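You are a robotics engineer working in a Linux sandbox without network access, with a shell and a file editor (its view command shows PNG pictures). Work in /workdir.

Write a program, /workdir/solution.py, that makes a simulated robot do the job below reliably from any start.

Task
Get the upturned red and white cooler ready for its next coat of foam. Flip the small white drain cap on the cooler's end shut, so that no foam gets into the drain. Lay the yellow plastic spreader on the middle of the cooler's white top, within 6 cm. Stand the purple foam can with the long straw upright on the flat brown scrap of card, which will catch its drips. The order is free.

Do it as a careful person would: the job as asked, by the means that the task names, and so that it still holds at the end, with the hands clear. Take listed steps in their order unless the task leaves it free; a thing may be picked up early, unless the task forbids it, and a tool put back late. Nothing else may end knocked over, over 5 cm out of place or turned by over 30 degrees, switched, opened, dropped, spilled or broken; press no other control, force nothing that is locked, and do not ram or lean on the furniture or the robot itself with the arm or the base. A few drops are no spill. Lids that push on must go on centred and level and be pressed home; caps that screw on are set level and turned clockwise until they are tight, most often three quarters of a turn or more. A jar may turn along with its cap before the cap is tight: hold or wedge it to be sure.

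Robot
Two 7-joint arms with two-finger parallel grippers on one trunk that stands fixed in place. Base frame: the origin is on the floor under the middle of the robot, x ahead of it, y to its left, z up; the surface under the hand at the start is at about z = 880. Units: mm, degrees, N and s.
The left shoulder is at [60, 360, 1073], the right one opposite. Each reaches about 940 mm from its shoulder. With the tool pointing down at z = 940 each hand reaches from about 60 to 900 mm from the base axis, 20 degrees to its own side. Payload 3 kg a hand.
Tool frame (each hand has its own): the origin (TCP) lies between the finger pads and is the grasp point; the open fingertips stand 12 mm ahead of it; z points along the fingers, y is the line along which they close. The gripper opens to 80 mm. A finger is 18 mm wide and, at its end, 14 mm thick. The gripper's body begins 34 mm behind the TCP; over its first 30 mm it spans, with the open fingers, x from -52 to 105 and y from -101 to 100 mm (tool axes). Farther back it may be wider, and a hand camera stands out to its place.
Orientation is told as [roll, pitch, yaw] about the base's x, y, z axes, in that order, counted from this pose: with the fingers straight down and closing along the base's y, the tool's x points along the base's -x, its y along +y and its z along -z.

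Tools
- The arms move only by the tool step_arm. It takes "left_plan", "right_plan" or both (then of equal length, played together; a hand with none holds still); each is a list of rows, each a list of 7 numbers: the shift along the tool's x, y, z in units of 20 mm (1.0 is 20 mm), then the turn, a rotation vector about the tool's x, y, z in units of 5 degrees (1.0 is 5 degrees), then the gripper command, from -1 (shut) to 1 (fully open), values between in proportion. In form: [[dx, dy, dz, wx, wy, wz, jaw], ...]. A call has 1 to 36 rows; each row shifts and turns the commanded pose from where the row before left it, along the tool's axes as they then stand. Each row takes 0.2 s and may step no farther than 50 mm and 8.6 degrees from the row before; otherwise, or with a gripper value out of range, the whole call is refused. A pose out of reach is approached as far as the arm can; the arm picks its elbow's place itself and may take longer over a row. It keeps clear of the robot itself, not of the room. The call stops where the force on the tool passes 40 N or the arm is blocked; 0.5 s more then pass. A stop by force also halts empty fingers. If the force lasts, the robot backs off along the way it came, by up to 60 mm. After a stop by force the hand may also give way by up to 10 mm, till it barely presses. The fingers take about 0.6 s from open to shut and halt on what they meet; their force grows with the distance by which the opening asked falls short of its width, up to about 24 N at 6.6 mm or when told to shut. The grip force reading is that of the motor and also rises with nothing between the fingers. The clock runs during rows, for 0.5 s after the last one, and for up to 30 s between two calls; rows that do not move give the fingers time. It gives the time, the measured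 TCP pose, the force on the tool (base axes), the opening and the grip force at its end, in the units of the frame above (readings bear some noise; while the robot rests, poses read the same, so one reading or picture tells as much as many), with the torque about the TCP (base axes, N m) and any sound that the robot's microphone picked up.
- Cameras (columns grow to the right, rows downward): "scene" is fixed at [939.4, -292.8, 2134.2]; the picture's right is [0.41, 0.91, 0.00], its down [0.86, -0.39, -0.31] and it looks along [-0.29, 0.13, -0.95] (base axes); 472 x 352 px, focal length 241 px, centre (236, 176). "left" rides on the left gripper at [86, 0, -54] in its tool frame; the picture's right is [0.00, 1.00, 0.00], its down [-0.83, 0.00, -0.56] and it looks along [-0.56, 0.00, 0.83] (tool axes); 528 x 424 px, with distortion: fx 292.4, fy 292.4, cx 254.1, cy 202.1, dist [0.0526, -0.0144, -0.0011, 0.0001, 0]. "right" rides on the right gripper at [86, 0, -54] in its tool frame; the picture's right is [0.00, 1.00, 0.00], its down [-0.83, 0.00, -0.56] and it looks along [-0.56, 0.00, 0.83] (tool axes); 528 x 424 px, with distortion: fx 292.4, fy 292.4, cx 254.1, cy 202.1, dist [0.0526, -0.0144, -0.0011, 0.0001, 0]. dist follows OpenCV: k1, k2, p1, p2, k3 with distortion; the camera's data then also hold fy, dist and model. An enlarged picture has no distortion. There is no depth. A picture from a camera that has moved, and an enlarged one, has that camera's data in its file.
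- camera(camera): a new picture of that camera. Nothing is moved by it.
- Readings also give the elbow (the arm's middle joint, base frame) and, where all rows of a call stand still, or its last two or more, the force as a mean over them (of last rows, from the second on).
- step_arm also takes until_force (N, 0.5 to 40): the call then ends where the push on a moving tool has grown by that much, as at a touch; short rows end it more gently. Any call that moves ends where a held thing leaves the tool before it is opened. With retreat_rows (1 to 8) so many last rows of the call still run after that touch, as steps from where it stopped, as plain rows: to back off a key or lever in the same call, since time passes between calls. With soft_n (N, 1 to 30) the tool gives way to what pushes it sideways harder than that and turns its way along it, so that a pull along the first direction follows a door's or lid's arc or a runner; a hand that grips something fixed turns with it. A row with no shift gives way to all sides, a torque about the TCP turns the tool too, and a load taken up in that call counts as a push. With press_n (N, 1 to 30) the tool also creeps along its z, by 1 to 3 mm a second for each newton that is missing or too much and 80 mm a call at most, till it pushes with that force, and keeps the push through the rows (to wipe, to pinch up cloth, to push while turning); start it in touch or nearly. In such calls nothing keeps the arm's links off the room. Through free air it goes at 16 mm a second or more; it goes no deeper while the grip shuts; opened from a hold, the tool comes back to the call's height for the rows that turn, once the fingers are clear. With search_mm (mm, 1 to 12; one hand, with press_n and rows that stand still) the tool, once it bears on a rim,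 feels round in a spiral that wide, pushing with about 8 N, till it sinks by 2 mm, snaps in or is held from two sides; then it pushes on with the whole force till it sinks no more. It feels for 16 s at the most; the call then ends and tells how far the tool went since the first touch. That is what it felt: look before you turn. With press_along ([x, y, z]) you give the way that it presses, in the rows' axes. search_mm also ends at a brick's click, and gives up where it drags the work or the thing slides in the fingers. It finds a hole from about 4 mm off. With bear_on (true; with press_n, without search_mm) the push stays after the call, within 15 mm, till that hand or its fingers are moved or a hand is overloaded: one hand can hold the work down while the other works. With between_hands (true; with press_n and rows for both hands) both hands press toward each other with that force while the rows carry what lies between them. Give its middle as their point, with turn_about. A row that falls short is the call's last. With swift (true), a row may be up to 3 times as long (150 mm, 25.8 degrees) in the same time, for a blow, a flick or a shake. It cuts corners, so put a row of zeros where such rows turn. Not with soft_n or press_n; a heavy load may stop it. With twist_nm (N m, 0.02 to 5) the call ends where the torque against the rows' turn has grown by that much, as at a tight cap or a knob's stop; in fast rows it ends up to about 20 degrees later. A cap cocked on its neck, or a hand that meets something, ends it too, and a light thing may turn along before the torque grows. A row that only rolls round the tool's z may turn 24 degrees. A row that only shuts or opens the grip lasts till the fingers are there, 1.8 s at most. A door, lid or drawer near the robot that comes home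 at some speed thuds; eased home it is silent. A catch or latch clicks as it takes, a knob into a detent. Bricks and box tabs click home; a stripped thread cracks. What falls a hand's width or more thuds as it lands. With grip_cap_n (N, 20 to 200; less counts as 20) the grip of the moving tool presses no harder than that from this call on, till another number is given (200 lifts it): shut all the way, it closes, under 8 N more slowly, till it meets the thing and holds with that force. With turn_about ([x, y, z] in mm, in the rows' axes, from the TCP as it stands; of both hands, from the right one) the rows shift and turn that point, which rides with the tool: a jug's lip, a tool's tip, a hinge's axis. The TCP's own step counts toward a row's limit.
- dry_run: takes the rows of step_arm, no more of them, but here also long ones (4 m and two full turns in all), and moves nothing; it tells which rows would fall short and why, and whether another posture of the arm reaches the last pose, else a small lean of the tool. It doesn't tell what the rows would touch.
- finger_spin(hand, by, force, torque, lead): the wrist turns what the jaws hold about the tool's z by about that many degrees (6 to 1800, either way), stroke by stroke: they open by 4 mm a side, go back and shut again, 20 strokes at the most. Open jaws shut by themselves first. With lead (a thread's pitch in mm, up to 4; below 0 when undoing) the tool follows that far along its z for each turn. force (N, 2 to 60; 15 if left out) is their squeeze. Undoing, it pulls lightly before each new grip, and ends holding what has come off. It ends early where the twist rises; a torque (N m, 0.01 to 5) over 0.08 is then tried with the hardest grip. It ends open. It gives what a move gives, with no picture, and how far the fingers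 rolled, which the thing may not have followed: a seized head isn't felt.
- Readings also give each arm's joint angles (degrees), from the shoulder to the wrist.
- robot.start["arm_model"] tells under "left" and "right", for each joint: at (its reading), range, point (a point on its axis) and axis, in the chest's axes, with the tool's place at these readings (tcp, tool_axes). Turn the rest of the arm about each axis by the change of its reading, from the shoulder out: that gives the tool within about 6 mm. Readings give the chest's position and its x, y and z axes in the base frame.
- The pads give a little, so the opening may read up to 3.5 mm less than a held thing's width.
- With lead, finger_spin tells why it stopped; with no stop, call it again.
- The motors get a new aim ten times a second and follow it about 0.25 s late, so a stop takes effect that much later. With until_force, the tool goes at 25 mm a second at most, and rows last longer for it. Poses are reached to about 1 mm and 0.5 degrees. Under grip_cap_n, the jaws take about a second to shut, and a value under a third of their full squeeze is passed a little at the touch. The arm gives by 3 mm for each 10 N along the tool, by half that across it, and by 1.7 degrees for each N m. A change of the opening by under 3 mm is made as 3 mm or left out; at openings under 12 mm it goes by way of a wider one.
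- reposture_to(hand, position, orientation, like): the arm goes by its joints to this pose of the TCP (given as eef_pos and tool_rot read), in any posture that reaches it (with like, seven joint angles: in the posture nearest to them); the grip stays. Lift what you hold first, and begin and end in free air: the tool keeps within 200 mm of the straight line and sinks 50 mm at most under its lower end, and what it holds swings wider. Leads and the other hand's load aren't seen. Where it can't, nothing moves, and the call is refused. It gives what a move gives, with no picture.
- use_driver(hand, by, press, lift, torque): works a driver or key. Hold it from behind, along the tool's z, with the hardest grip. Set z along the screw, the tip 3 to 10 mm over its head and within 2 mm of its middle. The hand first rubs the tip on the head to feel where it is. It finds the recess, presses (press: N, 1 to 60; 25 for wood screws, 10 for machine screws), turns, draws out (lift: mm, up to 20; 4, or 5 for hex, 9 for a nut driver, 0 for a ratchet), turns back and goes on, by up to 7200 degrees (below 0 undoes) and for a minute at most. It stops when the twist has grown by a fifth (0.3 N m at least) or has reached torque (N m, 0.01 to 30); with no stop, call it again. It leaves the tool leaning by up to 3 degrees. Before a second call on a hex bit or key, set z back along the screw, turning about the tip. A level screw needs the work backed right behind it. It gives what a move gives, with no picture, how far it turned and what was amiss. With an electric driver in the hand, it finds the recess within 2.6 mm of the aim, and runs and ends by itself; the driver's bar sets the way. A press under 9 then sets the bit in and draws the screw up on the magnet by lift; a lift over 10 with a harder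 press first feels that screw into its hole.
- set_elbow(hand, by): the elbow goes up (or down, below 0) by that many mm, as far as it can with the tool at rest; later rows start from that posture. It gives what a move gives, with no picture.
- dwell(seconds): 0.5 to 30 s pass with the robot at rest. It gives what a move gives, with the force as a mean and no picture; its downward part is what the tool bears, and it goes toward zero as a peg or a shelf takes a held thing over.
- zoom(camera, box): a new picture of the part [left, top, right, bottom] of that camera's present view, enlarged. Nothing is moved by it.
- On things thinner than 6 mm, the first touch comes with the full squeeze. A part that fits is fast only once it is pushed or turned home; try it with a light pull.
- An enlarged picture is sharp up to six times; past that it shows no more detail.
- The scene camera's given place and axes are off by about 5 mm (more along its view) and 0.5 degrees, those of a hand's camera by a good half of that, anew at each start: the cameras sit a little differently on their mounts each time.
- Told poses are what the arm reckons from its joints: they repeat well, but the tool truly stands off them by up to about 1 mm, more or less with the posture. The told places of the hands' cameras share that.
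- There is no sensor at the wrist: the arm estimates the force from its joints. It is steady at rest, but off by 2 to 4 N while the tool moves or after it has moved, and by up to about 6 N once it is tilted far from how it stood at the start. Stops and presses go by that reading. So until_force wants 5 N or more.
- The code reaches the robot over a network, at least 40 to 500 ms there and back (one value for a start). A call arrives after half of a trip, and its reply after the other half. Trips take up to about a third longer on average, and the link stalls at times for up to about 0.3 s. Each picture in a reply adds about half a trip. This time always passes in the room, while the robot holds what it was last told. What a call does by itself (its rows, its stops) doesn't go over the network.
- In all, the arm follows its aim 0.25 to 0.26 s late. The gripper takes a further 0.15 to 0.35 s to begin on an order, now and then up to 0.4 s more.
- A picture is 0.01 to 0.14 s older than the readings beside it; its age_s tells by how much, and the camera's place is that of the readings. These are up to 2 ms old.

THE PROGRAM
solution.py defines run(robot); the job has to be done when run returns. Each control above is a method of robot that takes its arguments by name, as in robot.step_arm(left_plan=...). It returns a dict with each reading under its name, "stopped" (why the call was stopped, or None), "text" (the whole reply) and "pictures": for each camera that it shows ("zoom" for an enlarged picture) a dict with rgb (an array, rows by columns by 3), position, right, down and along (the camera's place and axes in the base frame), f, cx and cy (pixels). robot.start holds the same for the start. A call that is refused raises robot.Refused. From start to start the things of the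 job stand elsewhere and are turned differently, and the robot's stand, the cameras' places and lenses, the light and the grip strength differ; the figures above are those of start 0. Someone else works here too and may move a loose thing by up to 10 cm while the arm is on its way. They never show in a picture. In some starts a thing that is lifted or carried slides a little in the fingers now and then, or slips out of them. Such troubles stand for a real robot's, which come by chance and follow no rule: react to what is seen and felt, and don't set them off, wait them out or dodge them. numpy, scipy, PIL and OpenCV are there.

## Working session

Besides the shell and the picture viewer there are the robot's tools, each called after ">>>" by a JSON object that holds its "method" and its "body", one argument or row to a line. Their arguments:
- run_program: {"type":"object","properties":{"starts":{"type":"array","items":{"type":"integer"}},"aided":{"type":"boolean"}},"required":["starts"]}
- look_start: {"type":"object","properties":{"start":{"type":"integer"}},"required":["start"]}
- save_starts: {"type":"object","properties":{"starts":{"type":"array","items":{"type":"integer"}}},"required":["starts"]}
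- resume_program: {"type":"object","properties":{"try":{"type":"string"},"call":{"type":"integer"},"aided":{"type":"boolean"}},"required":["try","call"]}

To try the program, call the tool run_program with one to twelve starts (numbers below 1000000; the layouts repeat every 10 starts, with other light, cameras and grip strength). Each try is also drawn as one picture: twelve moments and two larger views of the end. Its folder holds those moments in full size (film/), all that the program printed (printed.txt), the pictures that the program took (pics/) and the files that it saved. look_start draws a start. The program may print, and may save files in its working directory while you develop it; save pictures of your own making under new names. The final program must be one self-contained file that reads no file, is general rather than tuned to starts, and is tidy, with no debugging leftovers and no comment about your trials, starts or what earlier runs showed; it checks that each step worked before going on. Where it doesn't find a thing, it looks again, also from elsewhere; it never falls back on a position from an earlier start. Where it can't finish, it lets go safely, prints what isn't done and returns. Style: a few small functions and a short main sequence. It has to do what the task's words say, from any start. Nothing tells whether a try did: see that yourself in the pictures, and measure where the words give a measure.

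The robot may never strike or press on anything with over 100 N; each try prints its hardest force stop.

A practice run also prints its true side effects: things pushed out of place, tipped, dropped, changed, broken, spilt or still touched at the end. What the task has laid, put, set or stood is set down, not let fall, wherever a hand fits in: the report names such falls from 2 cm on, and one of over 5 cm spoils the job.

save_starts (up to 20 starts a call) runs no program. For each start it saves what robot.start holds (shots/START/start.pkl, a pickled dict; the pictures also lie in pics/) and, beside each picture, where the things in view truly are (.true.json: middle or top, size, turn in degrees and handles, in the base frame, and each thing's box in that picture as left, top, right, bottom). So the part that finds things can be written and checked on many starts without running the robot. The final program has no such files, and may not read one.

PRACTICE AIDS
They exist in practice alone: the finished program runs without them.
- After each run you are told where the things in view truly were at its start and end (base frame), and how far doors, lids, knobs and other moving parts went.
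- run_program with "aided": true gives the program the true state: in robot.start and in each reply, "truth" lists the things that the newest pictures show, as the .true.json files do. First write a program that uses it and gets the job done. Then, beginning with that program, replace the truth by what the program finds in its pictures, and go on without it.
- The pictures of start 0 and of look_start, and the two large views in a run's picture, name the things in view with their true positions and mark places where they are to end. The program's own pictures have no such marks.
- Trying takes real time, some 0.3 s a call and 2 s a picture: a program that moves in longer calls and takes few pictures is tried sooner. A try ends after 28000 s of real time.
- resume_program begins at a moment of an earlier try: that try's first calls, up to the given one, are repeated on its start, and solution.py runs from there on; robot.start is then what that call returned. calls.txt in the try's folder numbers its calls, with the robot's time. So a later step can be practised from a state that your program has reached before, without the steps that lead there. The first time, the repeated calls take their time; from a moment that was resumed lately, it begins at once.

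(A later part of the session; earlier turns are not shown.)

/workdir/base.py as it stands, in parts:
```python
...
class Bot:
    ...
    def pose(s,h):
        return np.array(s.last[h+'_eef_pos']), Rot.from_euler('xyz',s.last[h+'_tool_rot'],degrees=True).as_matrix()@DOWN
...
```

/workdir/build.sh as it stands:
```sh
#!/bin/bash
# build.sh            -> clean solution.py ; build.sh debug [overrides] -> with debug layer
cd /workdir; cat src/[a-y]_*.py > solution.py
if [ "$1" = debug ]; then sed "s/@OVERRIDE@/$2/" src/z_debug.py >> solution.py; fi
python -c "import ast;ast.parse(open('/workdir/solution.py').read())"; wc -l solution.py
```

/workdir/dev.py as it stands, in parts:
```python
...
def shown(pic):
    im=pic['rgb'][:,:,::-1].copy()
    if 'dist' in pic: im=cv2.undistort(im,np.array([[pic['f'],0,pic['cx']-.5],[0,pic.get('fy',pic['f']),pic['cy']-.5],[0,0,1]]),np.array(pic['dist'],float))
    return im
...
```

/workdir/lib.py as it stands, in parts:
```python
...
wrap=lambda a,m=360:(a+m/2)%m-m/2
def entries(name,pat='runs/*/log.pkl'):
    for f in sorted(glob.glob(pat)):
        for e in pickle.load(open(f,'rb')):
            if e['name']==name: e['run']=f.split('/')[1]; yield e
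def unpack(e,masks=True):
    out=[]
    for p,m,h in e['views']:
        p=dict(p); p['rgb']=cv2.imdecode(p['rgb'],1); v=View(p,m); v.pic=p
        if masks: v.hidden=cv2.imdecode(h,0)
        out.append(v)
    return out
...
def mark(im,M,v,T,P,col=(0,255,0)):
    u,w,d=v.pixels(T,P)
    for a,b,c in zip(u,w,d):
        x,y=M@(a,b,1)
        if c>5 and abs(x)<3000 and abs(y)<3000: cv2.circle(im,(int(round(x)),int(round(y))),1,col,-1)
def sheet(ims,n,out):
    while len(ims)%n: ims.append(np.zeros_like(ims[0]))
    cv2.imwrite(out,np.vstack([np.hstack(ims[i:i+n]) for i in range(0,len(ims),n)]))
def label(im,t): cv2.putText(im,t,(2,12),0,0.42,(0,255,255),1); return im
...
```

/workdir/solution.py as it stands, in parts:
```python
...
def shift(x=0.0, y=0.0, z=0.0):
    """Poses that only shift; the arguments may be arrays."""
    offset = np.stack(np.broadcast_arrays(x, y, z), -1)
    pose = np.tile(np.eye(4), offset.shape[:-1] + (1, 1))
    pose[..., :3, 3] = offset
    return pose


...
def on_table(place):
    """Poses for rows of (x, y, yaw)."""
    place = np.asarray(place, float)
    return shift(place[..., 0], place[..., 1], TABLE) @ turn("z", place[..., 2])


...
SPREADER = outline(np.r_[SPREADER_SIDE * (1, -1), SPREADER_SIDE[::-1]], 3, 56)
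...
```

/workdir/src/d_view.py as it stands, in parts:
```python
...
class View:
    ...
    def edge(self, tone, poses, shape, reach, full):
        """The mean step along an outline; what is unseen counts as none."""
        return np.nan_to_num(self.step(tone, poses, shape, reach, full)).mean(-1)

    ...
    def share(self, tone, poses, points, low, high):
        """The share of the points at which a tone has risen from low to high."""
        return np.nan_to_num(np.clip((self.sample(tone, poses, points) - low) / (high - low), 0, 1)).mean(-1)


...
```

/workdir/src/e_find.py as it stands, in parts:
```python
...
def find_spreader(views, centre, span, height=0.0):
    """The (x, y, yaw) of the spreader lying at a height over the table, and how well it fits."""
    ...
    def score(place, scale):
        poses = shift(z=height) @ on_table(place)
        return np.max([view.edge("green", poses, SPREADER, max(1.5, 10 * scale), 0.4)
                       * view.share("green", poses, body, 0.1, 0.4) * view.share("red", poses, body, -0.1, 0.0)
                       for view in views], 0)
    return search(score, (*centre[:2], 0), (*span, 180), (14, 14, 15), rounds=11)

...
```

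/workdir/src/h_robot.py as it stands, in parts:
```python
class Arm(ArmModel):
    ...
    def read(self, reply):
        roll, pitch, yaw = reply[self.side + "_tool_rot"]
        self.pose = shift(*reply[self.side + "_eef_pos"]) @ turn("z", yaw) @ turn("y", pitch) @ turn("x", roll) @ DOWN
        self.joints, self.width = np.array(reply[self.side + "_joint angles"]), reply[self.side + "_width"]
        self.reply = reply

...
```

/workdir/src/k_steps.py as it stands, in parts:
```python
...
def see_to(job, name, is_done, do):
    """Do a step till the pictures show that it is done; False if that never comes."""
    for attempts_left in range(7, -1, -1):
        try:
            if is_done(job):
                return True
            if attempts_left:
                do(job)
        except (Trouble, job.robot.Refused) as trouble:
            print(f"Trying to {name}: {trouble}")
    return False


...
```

```bash
cd /workdir; ./build.sh; grep -v "\] repo" runs/012_start121/log.txt | sed -n '/plan lay_spreader/,/find_can/p' | grep -v step | cut -c1-150; cat > t30.py <<'E'
from lib import *
ims=[]
for run,ns in (('122',(116,118,128)),('121',None)):
  for e in entries('find_spreader',f'runs/012_start{run}/log.pkl'):
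    if (ns and e['n'] in ns) or (not ns and len(e['views'])==1 and e['out'][1]<0.7):
        v=unpack(e)[0]; im=shown(v.pic).copy()
        im[v.hidden>0]=(im[v.hidden>0]*0.5+(60,0,0)).astype(np.uint8)
        T=shift(z=e['args'][2])@on_table(e['out'][0])
        mark(im,np.eye(3)[:2],v,T,SPREADER[0])
        ims.append(label(im,f"{e['n']} {e['out'][1]:.2f}"))
sheet(ims[:6],3,'view/a.png')
E
python t30.py
```

```text
965 solution.py
[ 33   67.3] plan lay_spreader right NONE room None 3.4s
[ 33   67.3] plan lay_spreader right NONE room None 6.2s
[ 33   67.3] plan Job.park right [[ 64.5  42.5 650.3  14.5]] [ 33.7 -46.8 -46.   92.6 -19.  124.3 -65.3] room [30.] 0.8s
[ 35   85.1] plan lay_spreader left NONE room None 3.9s
[ 35   85.1] plan lay_spreader left NONE room None 6.1s
[ 35   85.1] plan lay_spreader right NONE room None 13.2s
[ 35   85.1] TROUBLE neither arm has room for it
[ 37   85.1] find_spreader 2 [466.7 -54.5 -51.5] fit 0.01 err [  35.7   31.5 -147.5] 0.5s
[ 39   85.1] find_spreader 2 [427.2 -93.1  95.9] fit 0.50 err [-3.8 -7.1 -0.1] 0.7s
[ 39   85.1] plan lay_spreader right [[ -4.7  14.  -21.5  -0.1 -80.8  89.3]] [ 41.2 -27.4 -10.  120.   15.   77.7 -66.1] room [4.5] 4.5s
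[ 42  120.8] find_spreader 1 [430.5 -87.4  96.8] fit 0.94 err [-0.5 -1.4  0.8] 0.1s
[ 42  120.8] TROUBLE the way isn't free
[ 45  123.7] find_spreader 2 [467.  107.5  88.6] fit 0.04 err [ 36.  193.5  -7.4] 0.4s
[ 47  123.7] find_spreader 2 [426.4 -78.   97.1] fit 0.27 err [-4.6  8.   1.1] 0.8s
[ 47  123.7] plan Job.look_at right [[ 21.1  49.6 480.8 -48.6]] [ 48.5 -51.7  17.9 136.2 -15.4  97.8  -2.9] room [30.] 0.9s
[ 51  131.2] find_spreader 2 [460.7 -55.5 -52.4] fit 0.01 err [  29.7   30.5 -148.4] 0.4s
[ 53  131.2] find_spreader 2 [427.5 -87.3  96.4] fit 0.70 err [-3.5 -1.3  0.4] 0.8s
[ 53  131.2] plan lay_spreader right [[-3.7 14.  27.8  0.5 92.  92.6]] [ -8.6 -31.2  25.2 120.1  40.4  85.7  95.3] room [3.] 4.1s
[ 57  146.1] find_spreader 1 [429.8 -88.1  95.2] fit 0.85 err [-1.2 -2.1 -0.8] 0.1s
[ 58  148.6]    TRUTH plastic spreader [431.0, -86.0, 884.0] -> [420.0, -152.0, 884.0] 95.0 0 None
[ 59  148.6] find_spreader 1 [ 455.8  -83.9 -150.8] fit 0.22 err [ 35.8  68.1 114.2] 0.1s
[ 61  148.6] find_spreader 2 [ 414.9 -142.5   96.4] fit 0.20 err [-5.1  9.5  1.4] 0.2s
[ 61  148.6] TROUBLE it is out of sight
[ 64  153.1] find_spreader 2 [ 485.9  -73.1 -165.2] fit 0.03 err [65.9 78.9 99.8] 0.5s
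[ 66  153.1] find_spreader 2 [ 416.2 -155.8   95.4] fit 0.66 err [-3.8 -3.8  0.4] 0.8s
[ 66  153.1] plan lay_spreader right [[  -7.8    7.3    2.1    0.3 -100.    83.7]] [-32.7 -41.1  39.5 115.5  27.1  97.8  87.7] room [22.3] 6.3s
[ 69  166.4] find_spreader 1 [ 418.8 -154.2   95.2] fit 0.85 err [-1.2 -2.2  0.2] 0.2s
[ 71  169.0] find_spreader 1 [ 419.4 -153.7   95. ] fit 0.88 err [-0.6 -1.7  0. ] 0.1s
[ 74  178.0]    TRUTH plastic spreader [420.0, -152.0, 884.0] -> [413.0, -152.0, 884.0] 92.0 0 None
[ 75  181.5]    TRUTH plastic spreader [413.0, -152.0, 884.0] -> [412.0, -152.0, 1233.0] 92.0 0 None
[ 76  188.9]    TRUTH plastic spreader [412.0, -152.0, 1233.0] -> [635.0, -117.0, 1227.0] -103.0 0 None
[ 77  192.1]    TRUTH plastic spreader [635.0, -117.0, 1227.0] -> [635.0, -117.0, 1204.0] -103.0 0 None
[ 78  195.1]    TRUTH plastic spreader [635.0, -117.0, 1204.0] -> [635.0, -117.0, 1198.0] -103.0 0 None
[ 82  198.7] find_spreader 2 [ 633.8 -115.4 -101.4] fit 1.00 err [-1.2  1.6  1.6] 0.6s
[ 82  198.7] plan lay_spreader right [[  -3.7   -3.4  -14.5    0.2 -109.1   20.1]] [ -9.8  21.4  43.9  53.2  -4.  101.1 -48.9] room [20.2] 4.2s
[ 85  205.7] find_spreader 1 [ 633.5 -115.4 -102.2] fit 1.00 err [-1.5  1.6  0.8] 0.1s
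[ 87  208.3] find_spreader 1 [ 635.2 -111.6 -102.8] fit 0.88 err [0.2 5.4 0.2] 0.1s
[ 90  217.4]    TRUTH plastic spreader [635.0, -117.0, 1198.0] -> [631.0, -116.0, 1198.0] -101.0 0 None
[ 91  218.7]    TRUTH plastic spreader [631.0, -116.0, 1198.0] -> [633.0, -113.0, 1232.0] -101.0 1 None
[ 92  220.4]    TRUTH plastic spreader [633.0, -113.0, 1232.0] -> [700.0, -119.0, 1227.0] -107.0 0 None
[ 93  223.6]    TRUTH plastic spreader [700.0, -119.0, 1227.0] -> [700.0, -118.0, 1205.0] -107.0 0 None
[ 94  226.7]    TRUTH plastic spreader [700.0, -118.0, 1205.0] -> [700.0, -118.0, 1198.0] -107.0 0 None
[ 98  230.1] find_spreader 2 [ 698.6 -117.4 -107.4] fit 0.97 err [-1.4  0.6 -0.4] 0.6s
[ 98  230.1] plan Job.look_at right [[ 32.1  44.9 484.9 -34.1]] [-18.  -23.5  87.6  92.9  -0.5  87.4  10.7] room [30.] 1.6s
[102  237.3] find_can 2 [413.9 300.4] fit 0.67 err [-1.1  0.4] 0.6s
```

View /workdir/view/a.png

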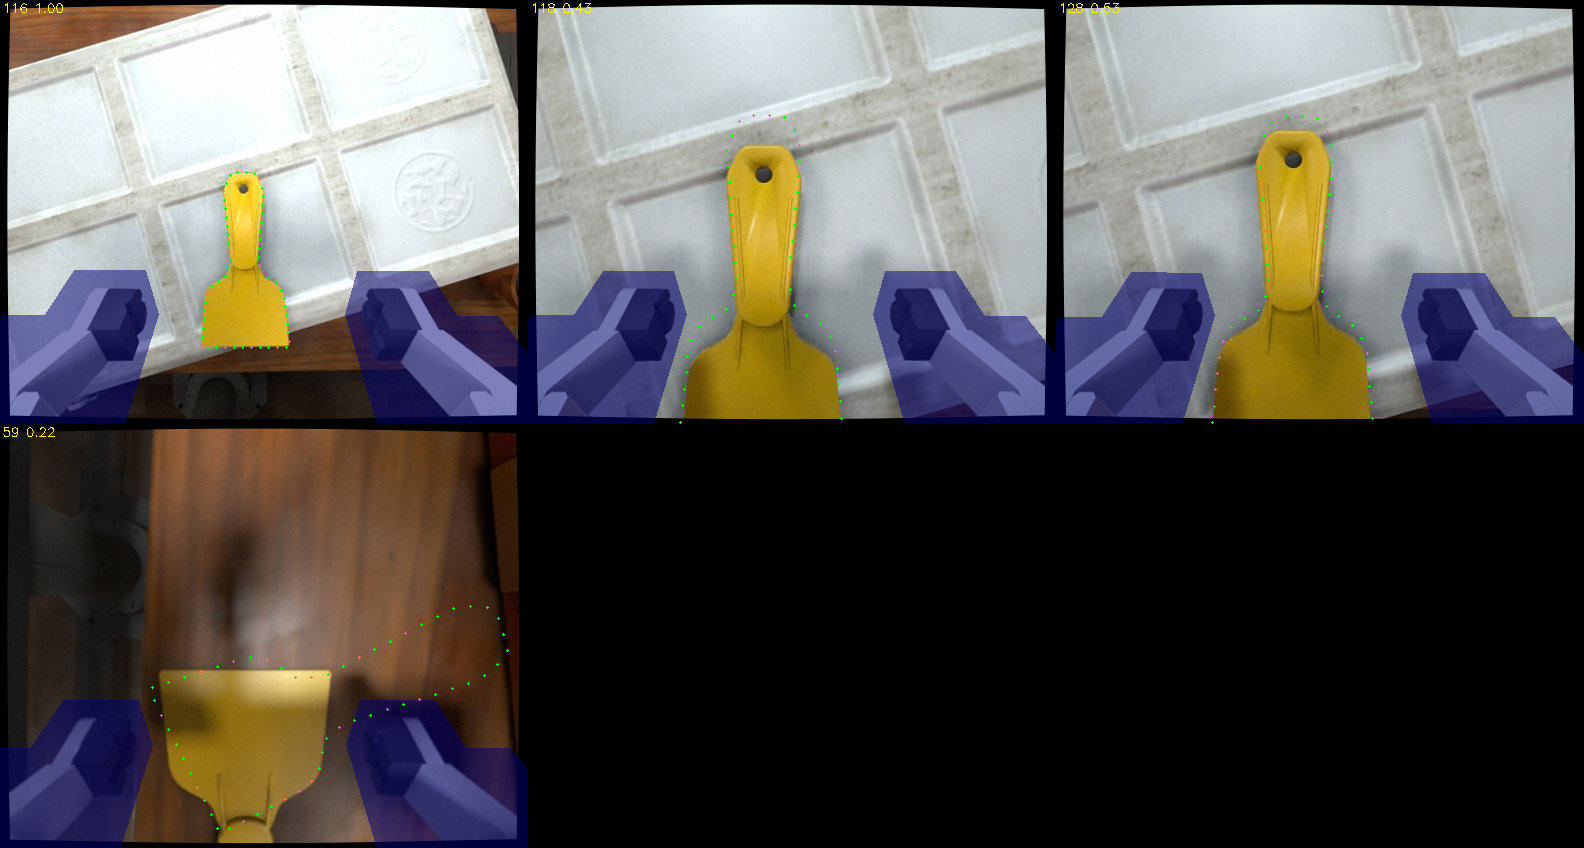

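```bash
cd /workdir; python - <<'E'
p='src/e_find.py'; s=open(p).read()
old='''        return np.max([view.edge("green", poses, SPREADER, max(1.5, 10 * scale), 0.4)
                       * view.share("green", poses, body, 0.1, 0.4) * view.share("red", poses, body, -0.1, 0.0)
                       for view in views], 0)
'''
new='''        return np.max([view.edge("green", poses, SPREADER, max(1.5, 10 * scale), 0.4)
                       * (1 - view.share("green", poses, body, 0.4, 0.1))
                       * (1 - view.share("red", poses, body, 0.0, -0.1)) for view in views], 0)
'''
assert old in s; open(p,'w').write(s.replace(old,new))
E
cat > t32.py <<'E'
from lib import *
part=int(sys.argv[1])
for i,e in enumerate(entries('find_spreader','runs/01[0-2]*/log.pkl')):
    if i%2!=part: continue
    V=unpack(e); h=e['args'][2]; new=find_spreader(V,*e['args']); old=e['out']
    t=e['truth'].get('plastic spreader')
    D=lambda p:'?' if not t else 'other' if abs(t['centre'][2]-880-h)>30 else np.r_[p[:2]-t['centre'][:2],wrap(p[2]-t['yaw'])].round()
    if abs(new[1]-old[1])>0.04 or np.linalg.norm((new[0]-old[0])[:2])>3 and new[1]>0.25:
        print(e['run'][-3:],e['n'],len(V),h,'old',old[0].round(),D(old[0]),f"{old[1]:.2f}",'new',new[0].round(),D(new[0]),f"{new[1]:.2f}",flush=True)
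E
export OMP_NUM_THREADS=1; (python t32.py 0 > f1.txt 2>&1 & python t32.py 1 > f2.txt 2>&1; wait); sort -k1,1n -k2,2n f1.txt f2.txt
```

```text
110 103 2 0 old [ 665. -601.  -82.] other 0.08 new [642.  38. -76.] other 0.13
111 31 2 314.0 old [ 522. -326.  -64.] other 0.04 new [ 517. -318.  -78.] other 0.09
111 37 1 0 old [431. -89.  96.] [-0. -3.  0.] 0.61 new [431. -89.  96.] [-0. -3.  0.] 0.80
111 39 1 0 old [430. -89.  95.] [-1. -3. -1.] 0.60 new [430. -89.  95.] [-1. -3. -1.] 0.78
111 41 1 0 old [ 450. -145.   97.] [ 0. -3.  1.] 0.39 new [ 450. -145.   97.] [ 0. -3.  1.] 0.70
111 43 2 0 old [ 450. -145.   97.] [ 0. -3.  1.] 0.40 new [ 450. -145.   97.] [ 0. -3.  1.] 0.71
111 120 2 0 old [ 430.  520. -179.] other 0.02 new [558. -57. -66.] other 0.15
112 26 2 314.0 old [733. 136. 140.] other 0.02 new [ 703.   24. -165.] other 0.08
112 43 1 0 old [ 614. -264.  158.] [ 4. -2. -0.] 0.67 new [ 611. -263.  158.] [ 1. -1. -0.] 0.75
112 89 2 0 old [639. -68. -79.] other 0.10 new [687.  -8. -77.] other 0.17
114 25 2 314.0 old [ 538.   86. -164.] ? 0.01 new [550. -87. 158.] ? 0.13
114 37 1 0 old [ 484. -201.  -92.] ? 0.39 new [ 484. -201.  -92.] ? 0.68
114 47 2 314.0 old [819. 117. 134.] ? 0.00 new [513. -61. 149.] ? 0.08
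114 52 1 0 old [ 482. -187.  -91.] ? 0.44 new [ 483. -201.  -92.] ? 0.69
114 69 1 0 old [ 513. -164.  -93.] ? 0.52 new [ 513. -164.  -93.] ? 0.68
114 72 2 314.0 old [ 523. -225. -166.] ? 0.02 new [ 575. -285.  -77.] ? 0.13
114 86 2 314.0 old [514. -59. 159.] ? 0.01 new [ 517. -287.  -78.] ? 0.10
114 91 2 314.0 old [852.  60. -54.] ? 0.00 new [522. -41. 153.] ? 0.05
115 25 2 314.0 old [487. 192.  48.] ? 0.02 new [528. 171. 190.] ? 0.06
115 32 2 314.0 old [487. 192.  48.] ? 0.02 new [ 409. -319.  124.] ? 0.08
115 87 2 0 old [ 571.  205. -188.] ? 0.05 new [472. -84. -77.] ? 0.15
116 87 2 0 old [443.  32. -82.] ? 0.10 new [515.   7. 107.] ? 0.16
116 92 2 0 old [623. 257.   9.] ? 0.03 new [ 577.  147. -153.] ? 0.09
121 25 2 314.0 old [ 484.   85. -121.] other 0.01 new [473. -27.  98.] other 0.08
121 27 2 0 old [427. -91.  96.] [-4. -5. -0.] 0.29 new [431. -85.  97.] [-0.  1.  1.] 0.38
121 31 2 314.0 old [460. -59. -61.] other 0.01 new [ 465. -353.   25.] other 0.08
121 37 2 314.0 old [467. -54. -51.] other 0.01 new [ 464. -353.   25.] other 0.07
121 47 2 0 old [426. -78.  97.] [-5.  8.  1.] 0.27 new [429. -86.  96.] [-2. -0. -0.] 0.51
121 51 2 314.0 old [461. -55. -52.] other 0.01 new [ 468. -360.   23.] other 0.07
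121 59 1 0 old [ 456.  -84. -151.] [ 36.  68. 114.] 0.22 new [ 419. -152.   95.] [-1.  0.  0.] 0.59
121 61 2 0 old [ 415. -143.   96.] [-5.  9.  1.] 0.20 new [ 420. -152.   95.] [-0.  0.  0.] 0.59
121 64 2 314.0 old [ 486.  -73. -165.] other 0.03 new [505. -87. -80.] other 0.08
121 137 2 0 old [397. 620.  87.] other 0.02 new [551. 147.  20.] other 0.07
121 147 2 0 old [433. 291. -49.] other 0.03 new [578.  87.  14.] other 0.08
121 152 2 0 old [ 468.  155. -100.] other 0.05 new [533.  35. -77.] other 0.18
122 50 2 314.0 old [ 649. -320.  -79.] other 0.05 new [ 697. -284.   -7.] other 0.10
122 80 2 314.0 old [ 651. -326.  -80.] other 0.04 new [ 633. -264.   73.] other 0.11
122 118 1 314.0 old [ 804. -171. -180.] [14. -1.  1.] 0.43 new [ 790. -171.  178.] [-0. -1. -1.] 0.71
122 120 2 314.0 old [ 804. -171.  180.] [14. -1.  1.] 0.43 new [ 790. -171. -181.] [ 0. -1. -0.] 0.71
122 128 1 314.0 old [ 797. -172. -181.] [ 7. -2.  0.] 0.53 new [ 791. -171.  179.] [ 1. -1. -0.] 0.75
122 130 1 314.0 old [ 803. -171. -181.] [13. -1.  0.] 0.43 new [ 791. -171. -181.] [ 1. -1.  0.] 0.71
122 132 2 314.0 old [ 803. -171. -180.] [13. -1.  1.] 0.43 new [ 791. -170. -180.] [ 1. -0.  1.] 0.71
122 170 2 0 old [639. -15. -77.] other 0.07 new [712. -97. 107.] other 0.15
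122 179 1 314.0 old [ 803. -171.  180.] [13. -1.  1.] 0.44 new [ 789. -171. -182.] [-1. -1. -1.] 0.71
122 181 2 314.0 old [ 803. -171.  180.] [13. -1.  1.] 0.43 new [ 790. -171. -181.] [-0. -1. -0.] 0.71
122 189 1 314.0 old [ 800. -171.  179.] [10. -1.  0.] 0.47 new [ 788. -170. -181.] [-2. -0.  0.] 0.71
122 191 1 314.0 old [ 789. -171.  179.] [-1. -1.  0.] 0.37 new [ 789. -170.  180.] [-1. -0.  1.] 0.66
122 193 2 314.0 old [ 789. -171. -180.] [-1. -1.  1.] 0.37 new [ 789. -170. -180.] [-1. -0.  1.] 0.66
122 201 1 314.0 old [ 800. -171.  180.] [10. -1.  1.] 0.47 new [ 791. -171.  181.] [ 1. -1.  2.] 0.73
122 203 1 314.0 old [ 788. -171. -181.] [-2. -1.  0.] 0.38 new [ 788. -171. -181.] [-2. -1.  0.] 0.68
122 205 2 314.0 old [ 789. -171. -181.] [-1. -1.  0.] 0.38 new [ 789. -171. -181.] [-1. -1.  0.] 0.68
122 213 1 314.0 old [ 801. -171.  180.] [11. -1.  1.] 0.47 new [ 788. -171. -180.] [-2. -1.  1.] 0.71
122 215 1 314.0 old [ 790. -171. -182.] [-0. -1. -1.] 0.38 new [ 790. -170.  178.] [ 0. -0. -1.] 0.68
122 217 2 314.0 old [ 790. -171.  178.] [ 0. -1. -1.] 0.38 new [ 790. -171.  179.] [ 0. -1. -0.] 0.68
122 225 1 314.0 old [ 801. -171.  180.] [11. -1.  1.] 0.48 new [ 791. -171.  180.] [ 1. -1.  1.] 0.73
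122 227 1 314.0 old [ 790. -171. -181.] [-0. -1. -0.] 0.38 new [ 790. -171. -182.] [-0. -1. -1.] 0.68
122 229 2 314.0 old [ 789. -171. -182.] [-1. -1. -1.] 0.38 new [ 789. -171.  178.] [-1. -1. -1.] 0.68
122 237 1 314.0 old [ 804. -171.  179.] [14. -1.  0.] 0.44 new [ 790. -171. -182.] [ 0. -1. -1.] 0.71
122 239 2 314.0 old [ 804. -171.  180.] [14. -1.  1.] 0.43 new [ 790. -171.  178.] [ 0. -1. -1.] 0.71
122 247 1 314.0 old [ 802. -171.  180.] [12. -1.  1.] 0.45 new [ 789. -171.  179.] [-1. -1.  0.] 0.71
122 249 1 314.0 old [ 790. -171.  178.] [ 0. -1. -1.] 0.38 new [ 790. -171.  178.] [ 0. -1. -1.] 0.68
122 251 2 314.0 old [ 791. -171. -181.] [ 1. -1. -0.] 0.38 new [ 791. -171. -181.] [ 1. -1. -0.] 0.68
```

```bash
cd /workdir; sed -i 's/for attempts_left in range(7, -1, -1)/for attempts_left in range(10, -1, -1)/' src/k_steps.py; awk 'length>120{print FILENAME": "FNR": "$0}' src/[a-y]_*.py; python -m pyflakes solution.py 2>&1 | head; python - <<'E'
import re,ast
s=open('/workdir/solution.py').read()
names=[n.name for n in ast.walk(ast.parse(s)) if isinstance(n,(ast.FunctionDef,ast.ClassDef))]+re.findall(r'^([A-Z_]+) =',s,re.M)
print([n for n in names if len(re.findall(r'\b'+n+r'\b',s))<2])
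E
```

```text
src/f_room.py: 48:             gap = np.maximum(gap, np.minimum(y - self.cooler[1] + 420, max(self.can[1], self.cooler[1] + 400) + 300 - y))
src/g_arm.py: 49:             pose[:, :3, :3] = pose[:, :3, :3] @ (np.eye(3) + np.sin(angle) * cross + (1 - np.cos(angle)) * cross @ cross)
python3.13: No module named pyflakes
[]
```

```bash
cd /workdir; python - <<'E'
p='src/f_room.py'; s=open(p).read()
old="            gap = np.maximum(gap, np.minimum(y - self.cooler[1] + 420, max(self.can[1], self.cooler[1] + 400) + 300 - y))\n"
new="            right, left = self.cooler[1] - 420, max(self.can[1], self.cooler[1] + 400) + 300\n            gap = np.maximum(gap, np.minimum(y - right, left - y))\n"
assert old in s; open(p,'w').write(s.replace(old,new))
p='src/g_arm.py'; s=open(p).read()
old="            pose[:, :3, :3] = pose[:, :3, :3] @ (np.eye(3) + np.sin(angle) * cross + (1 - np.cos(angle)) * cross @ cross)\n"
new="            spin = np.eye(3) + np.sin(angle) * cross + (1 - np.cos(angle)) * cross @ cross\n            pose[:, :3, :3] = pose[:, :3, :3] @ spin\n"
assert old in s; open(p,'w').write(s.replace(old,new))
E
./build.sh debug halfway
```

```text
1049 solution.py
```

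>>> {"method": "run_program", "body": {
  "starts": [122,130],
  "aided": true
}}

```text
start 122: the program ran to its end; ended at 196 s after 101 calls; force stops 0; side effects: none; picture: runs/015_start122/film.png
truly, at the start (base frame, mm): drain cap middle [612.0, 34.0, 1132.0], turned to 132.0 degrees (shut 0.0, open 140.0); plastic spreader middle [610.0, -262.0, 884.0], turned 158.0 degrees; steel-belted cooler middle [869.0, -165.0, 1052.0], turned 106.0 degrees; expanding foam can middle [576.0, 295.0, 987.0], turned 160.0 degrees; scrap card middle [609.0, 161.0, 881.0], turned -81.0 degrees; straw tip middle [661.0, 264.0, 1218.0], slid to 0.0 (shut 0.0, open 8.0); foam trigger middle [593.0, 289.0, 1133.0], slid to -0.0 (shut 0.0, open 4.0)
truly, at the end (base frame, mm): drain cap middle [627.0, 16.0, 1130.0], turned to -0.0 degrees (shut 0.0, open 140.0); plastic spreader middle [857.0, -170.0, 1198.0], turned 163.0 degrees; steel-belted cooler middle [870.0, -164.0, 1052.0], turned 106.0 degrees; expanding foam can middle [609.0, 163.0, 989.0], turned 139.0 degrees; scrap card middle [609.0, 161.0, 881.0], turned -81.0 degrees; cleaner spray bottle trigger middle [610.0, 741.0, 1060.0], turned to -0.0 degrees (shut 0.0, open 20.0); lid middle [590.0, 620.0, 953.0], turned 90.0 degrees
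truly, parts that move: drain cap turns from 0 (shut) to 140 (open) degrees: 132 at the start, -0 to 132 on the way, -0 at the end; straw tip slides from 0 (shut) to 8 (open) mm: 0 at the start, 0 to 0 on the way, 0 at the end; foam trigger slides from 0 (shut) to 4 (open) mm: -0 at the start, -0 to -0 on the way, -0 at the end; cleaner spray bottle trigger turns from 0 (shut) to 20 (open) degrees: -0 at the start, -0 to -0 on the way, -0 at the end; drain end carrying handle turns from 0 (shut) to 168 (open) degrees: -0 at the start, -0 to -0 on the way, -0 at the end; cooler lid turns from 0 (shut) to 100 (open) degrees: -0 at the start, -0 to -0 on the way, -0 at the end
All done.

start 130: the program ran to its end; ended at 190 s after 109 calls; force stops 0; side effects: none; picture: runs/015_start130/film.png
truly, at the start (base frame, mm): drain cap middle [562.0, 84.0, 1132.0], turned to 132.0 degrees (shut 0.0, open 140.0); plastic spreader middle [521.0, -327.0, 884.0], turned 120.0 degrees; steel-belted cooler middle [819.0, -115.0, 1052.0], turned 106.0 degrees; expanding foam can middle [629.0, 290.0, 987.0], turned 8.0 degrees; scrap card middle [530.0, 237.0, 881.0], turned -81.0 degrees; straw tip middle [539.0, 278.0, 1218.0], slid to 0.0 (shut 0.0, open 8.0); foam trigger middle [611.0, 288.0, 1133.0], slid to -0.0 (shut 0.0, open 4.0)
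truly, at the end (base frame, mm): drain cap middle [576.0, 64.0, 1130.0], turned to -0.0 degrees (shut 0.0, open 140.0); plastic spreader middle [805.0, -117.0, 1198.0], turned 167.0 degrees; steel-belted cooler middle [819.0, -114.0, 1052.0], turned 106.0 degrees; expanding foam can middle [530.0, 235.0, 989.0], turned -13.0 degrees; scrap card middle [530.0, 237.0, 881.0], turned -81.0 degrees; straw tip middle [442.0, 256.0, 1221.0], slid to 0.0 (shut 0.0, open 8.0); lid middle [540.0, 670.0, 953.0], turned 90.0 degrees
truly, parts that move: drain cap turns from 0 (shut) to 140 (open) degrees: 132 at the start, -0 to 132 on the way, -0 at the end; straw tip slides from 0 (shut) to 8 (open) mm: 0 at the start, 0 to 0 on the way, 0 at the end; foam trigger slides from 0 (shut) to 4 (open) mm: -0 at the start, -0 to -0 on the way, -0 at the end; cleaner spray bottle trigger turns from 0 (shut) to 20 (open) degrees: -0 at the start, -0 to -0 on the way, -0 at the end; drain end carrying handle turns from 0 (shut) to 168 (open) degrees: -0 at the start, -0 to -0 on the way, -0 at the end; cooler lid turns from 0 (shut) to 100 (open) degrees: -0 at the start, -0 to -0 on the way, -0 at the end; plain end carrying handle turns from 0 (shut) to 168 (open) degrees: -0 at the start, -0 to -0 on the way, -0 at the end; cooler latch turns from 0 (shut) to 90 (open) degrees: -0 at the start, -0 to -0 on the way, -0 at the end
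All done.
```

```bash
cd /workdir; ./build.sh; cp solution.py final_v1.py; grep -c DEBUG solution.py
```

```text
967 solution.py
0
```

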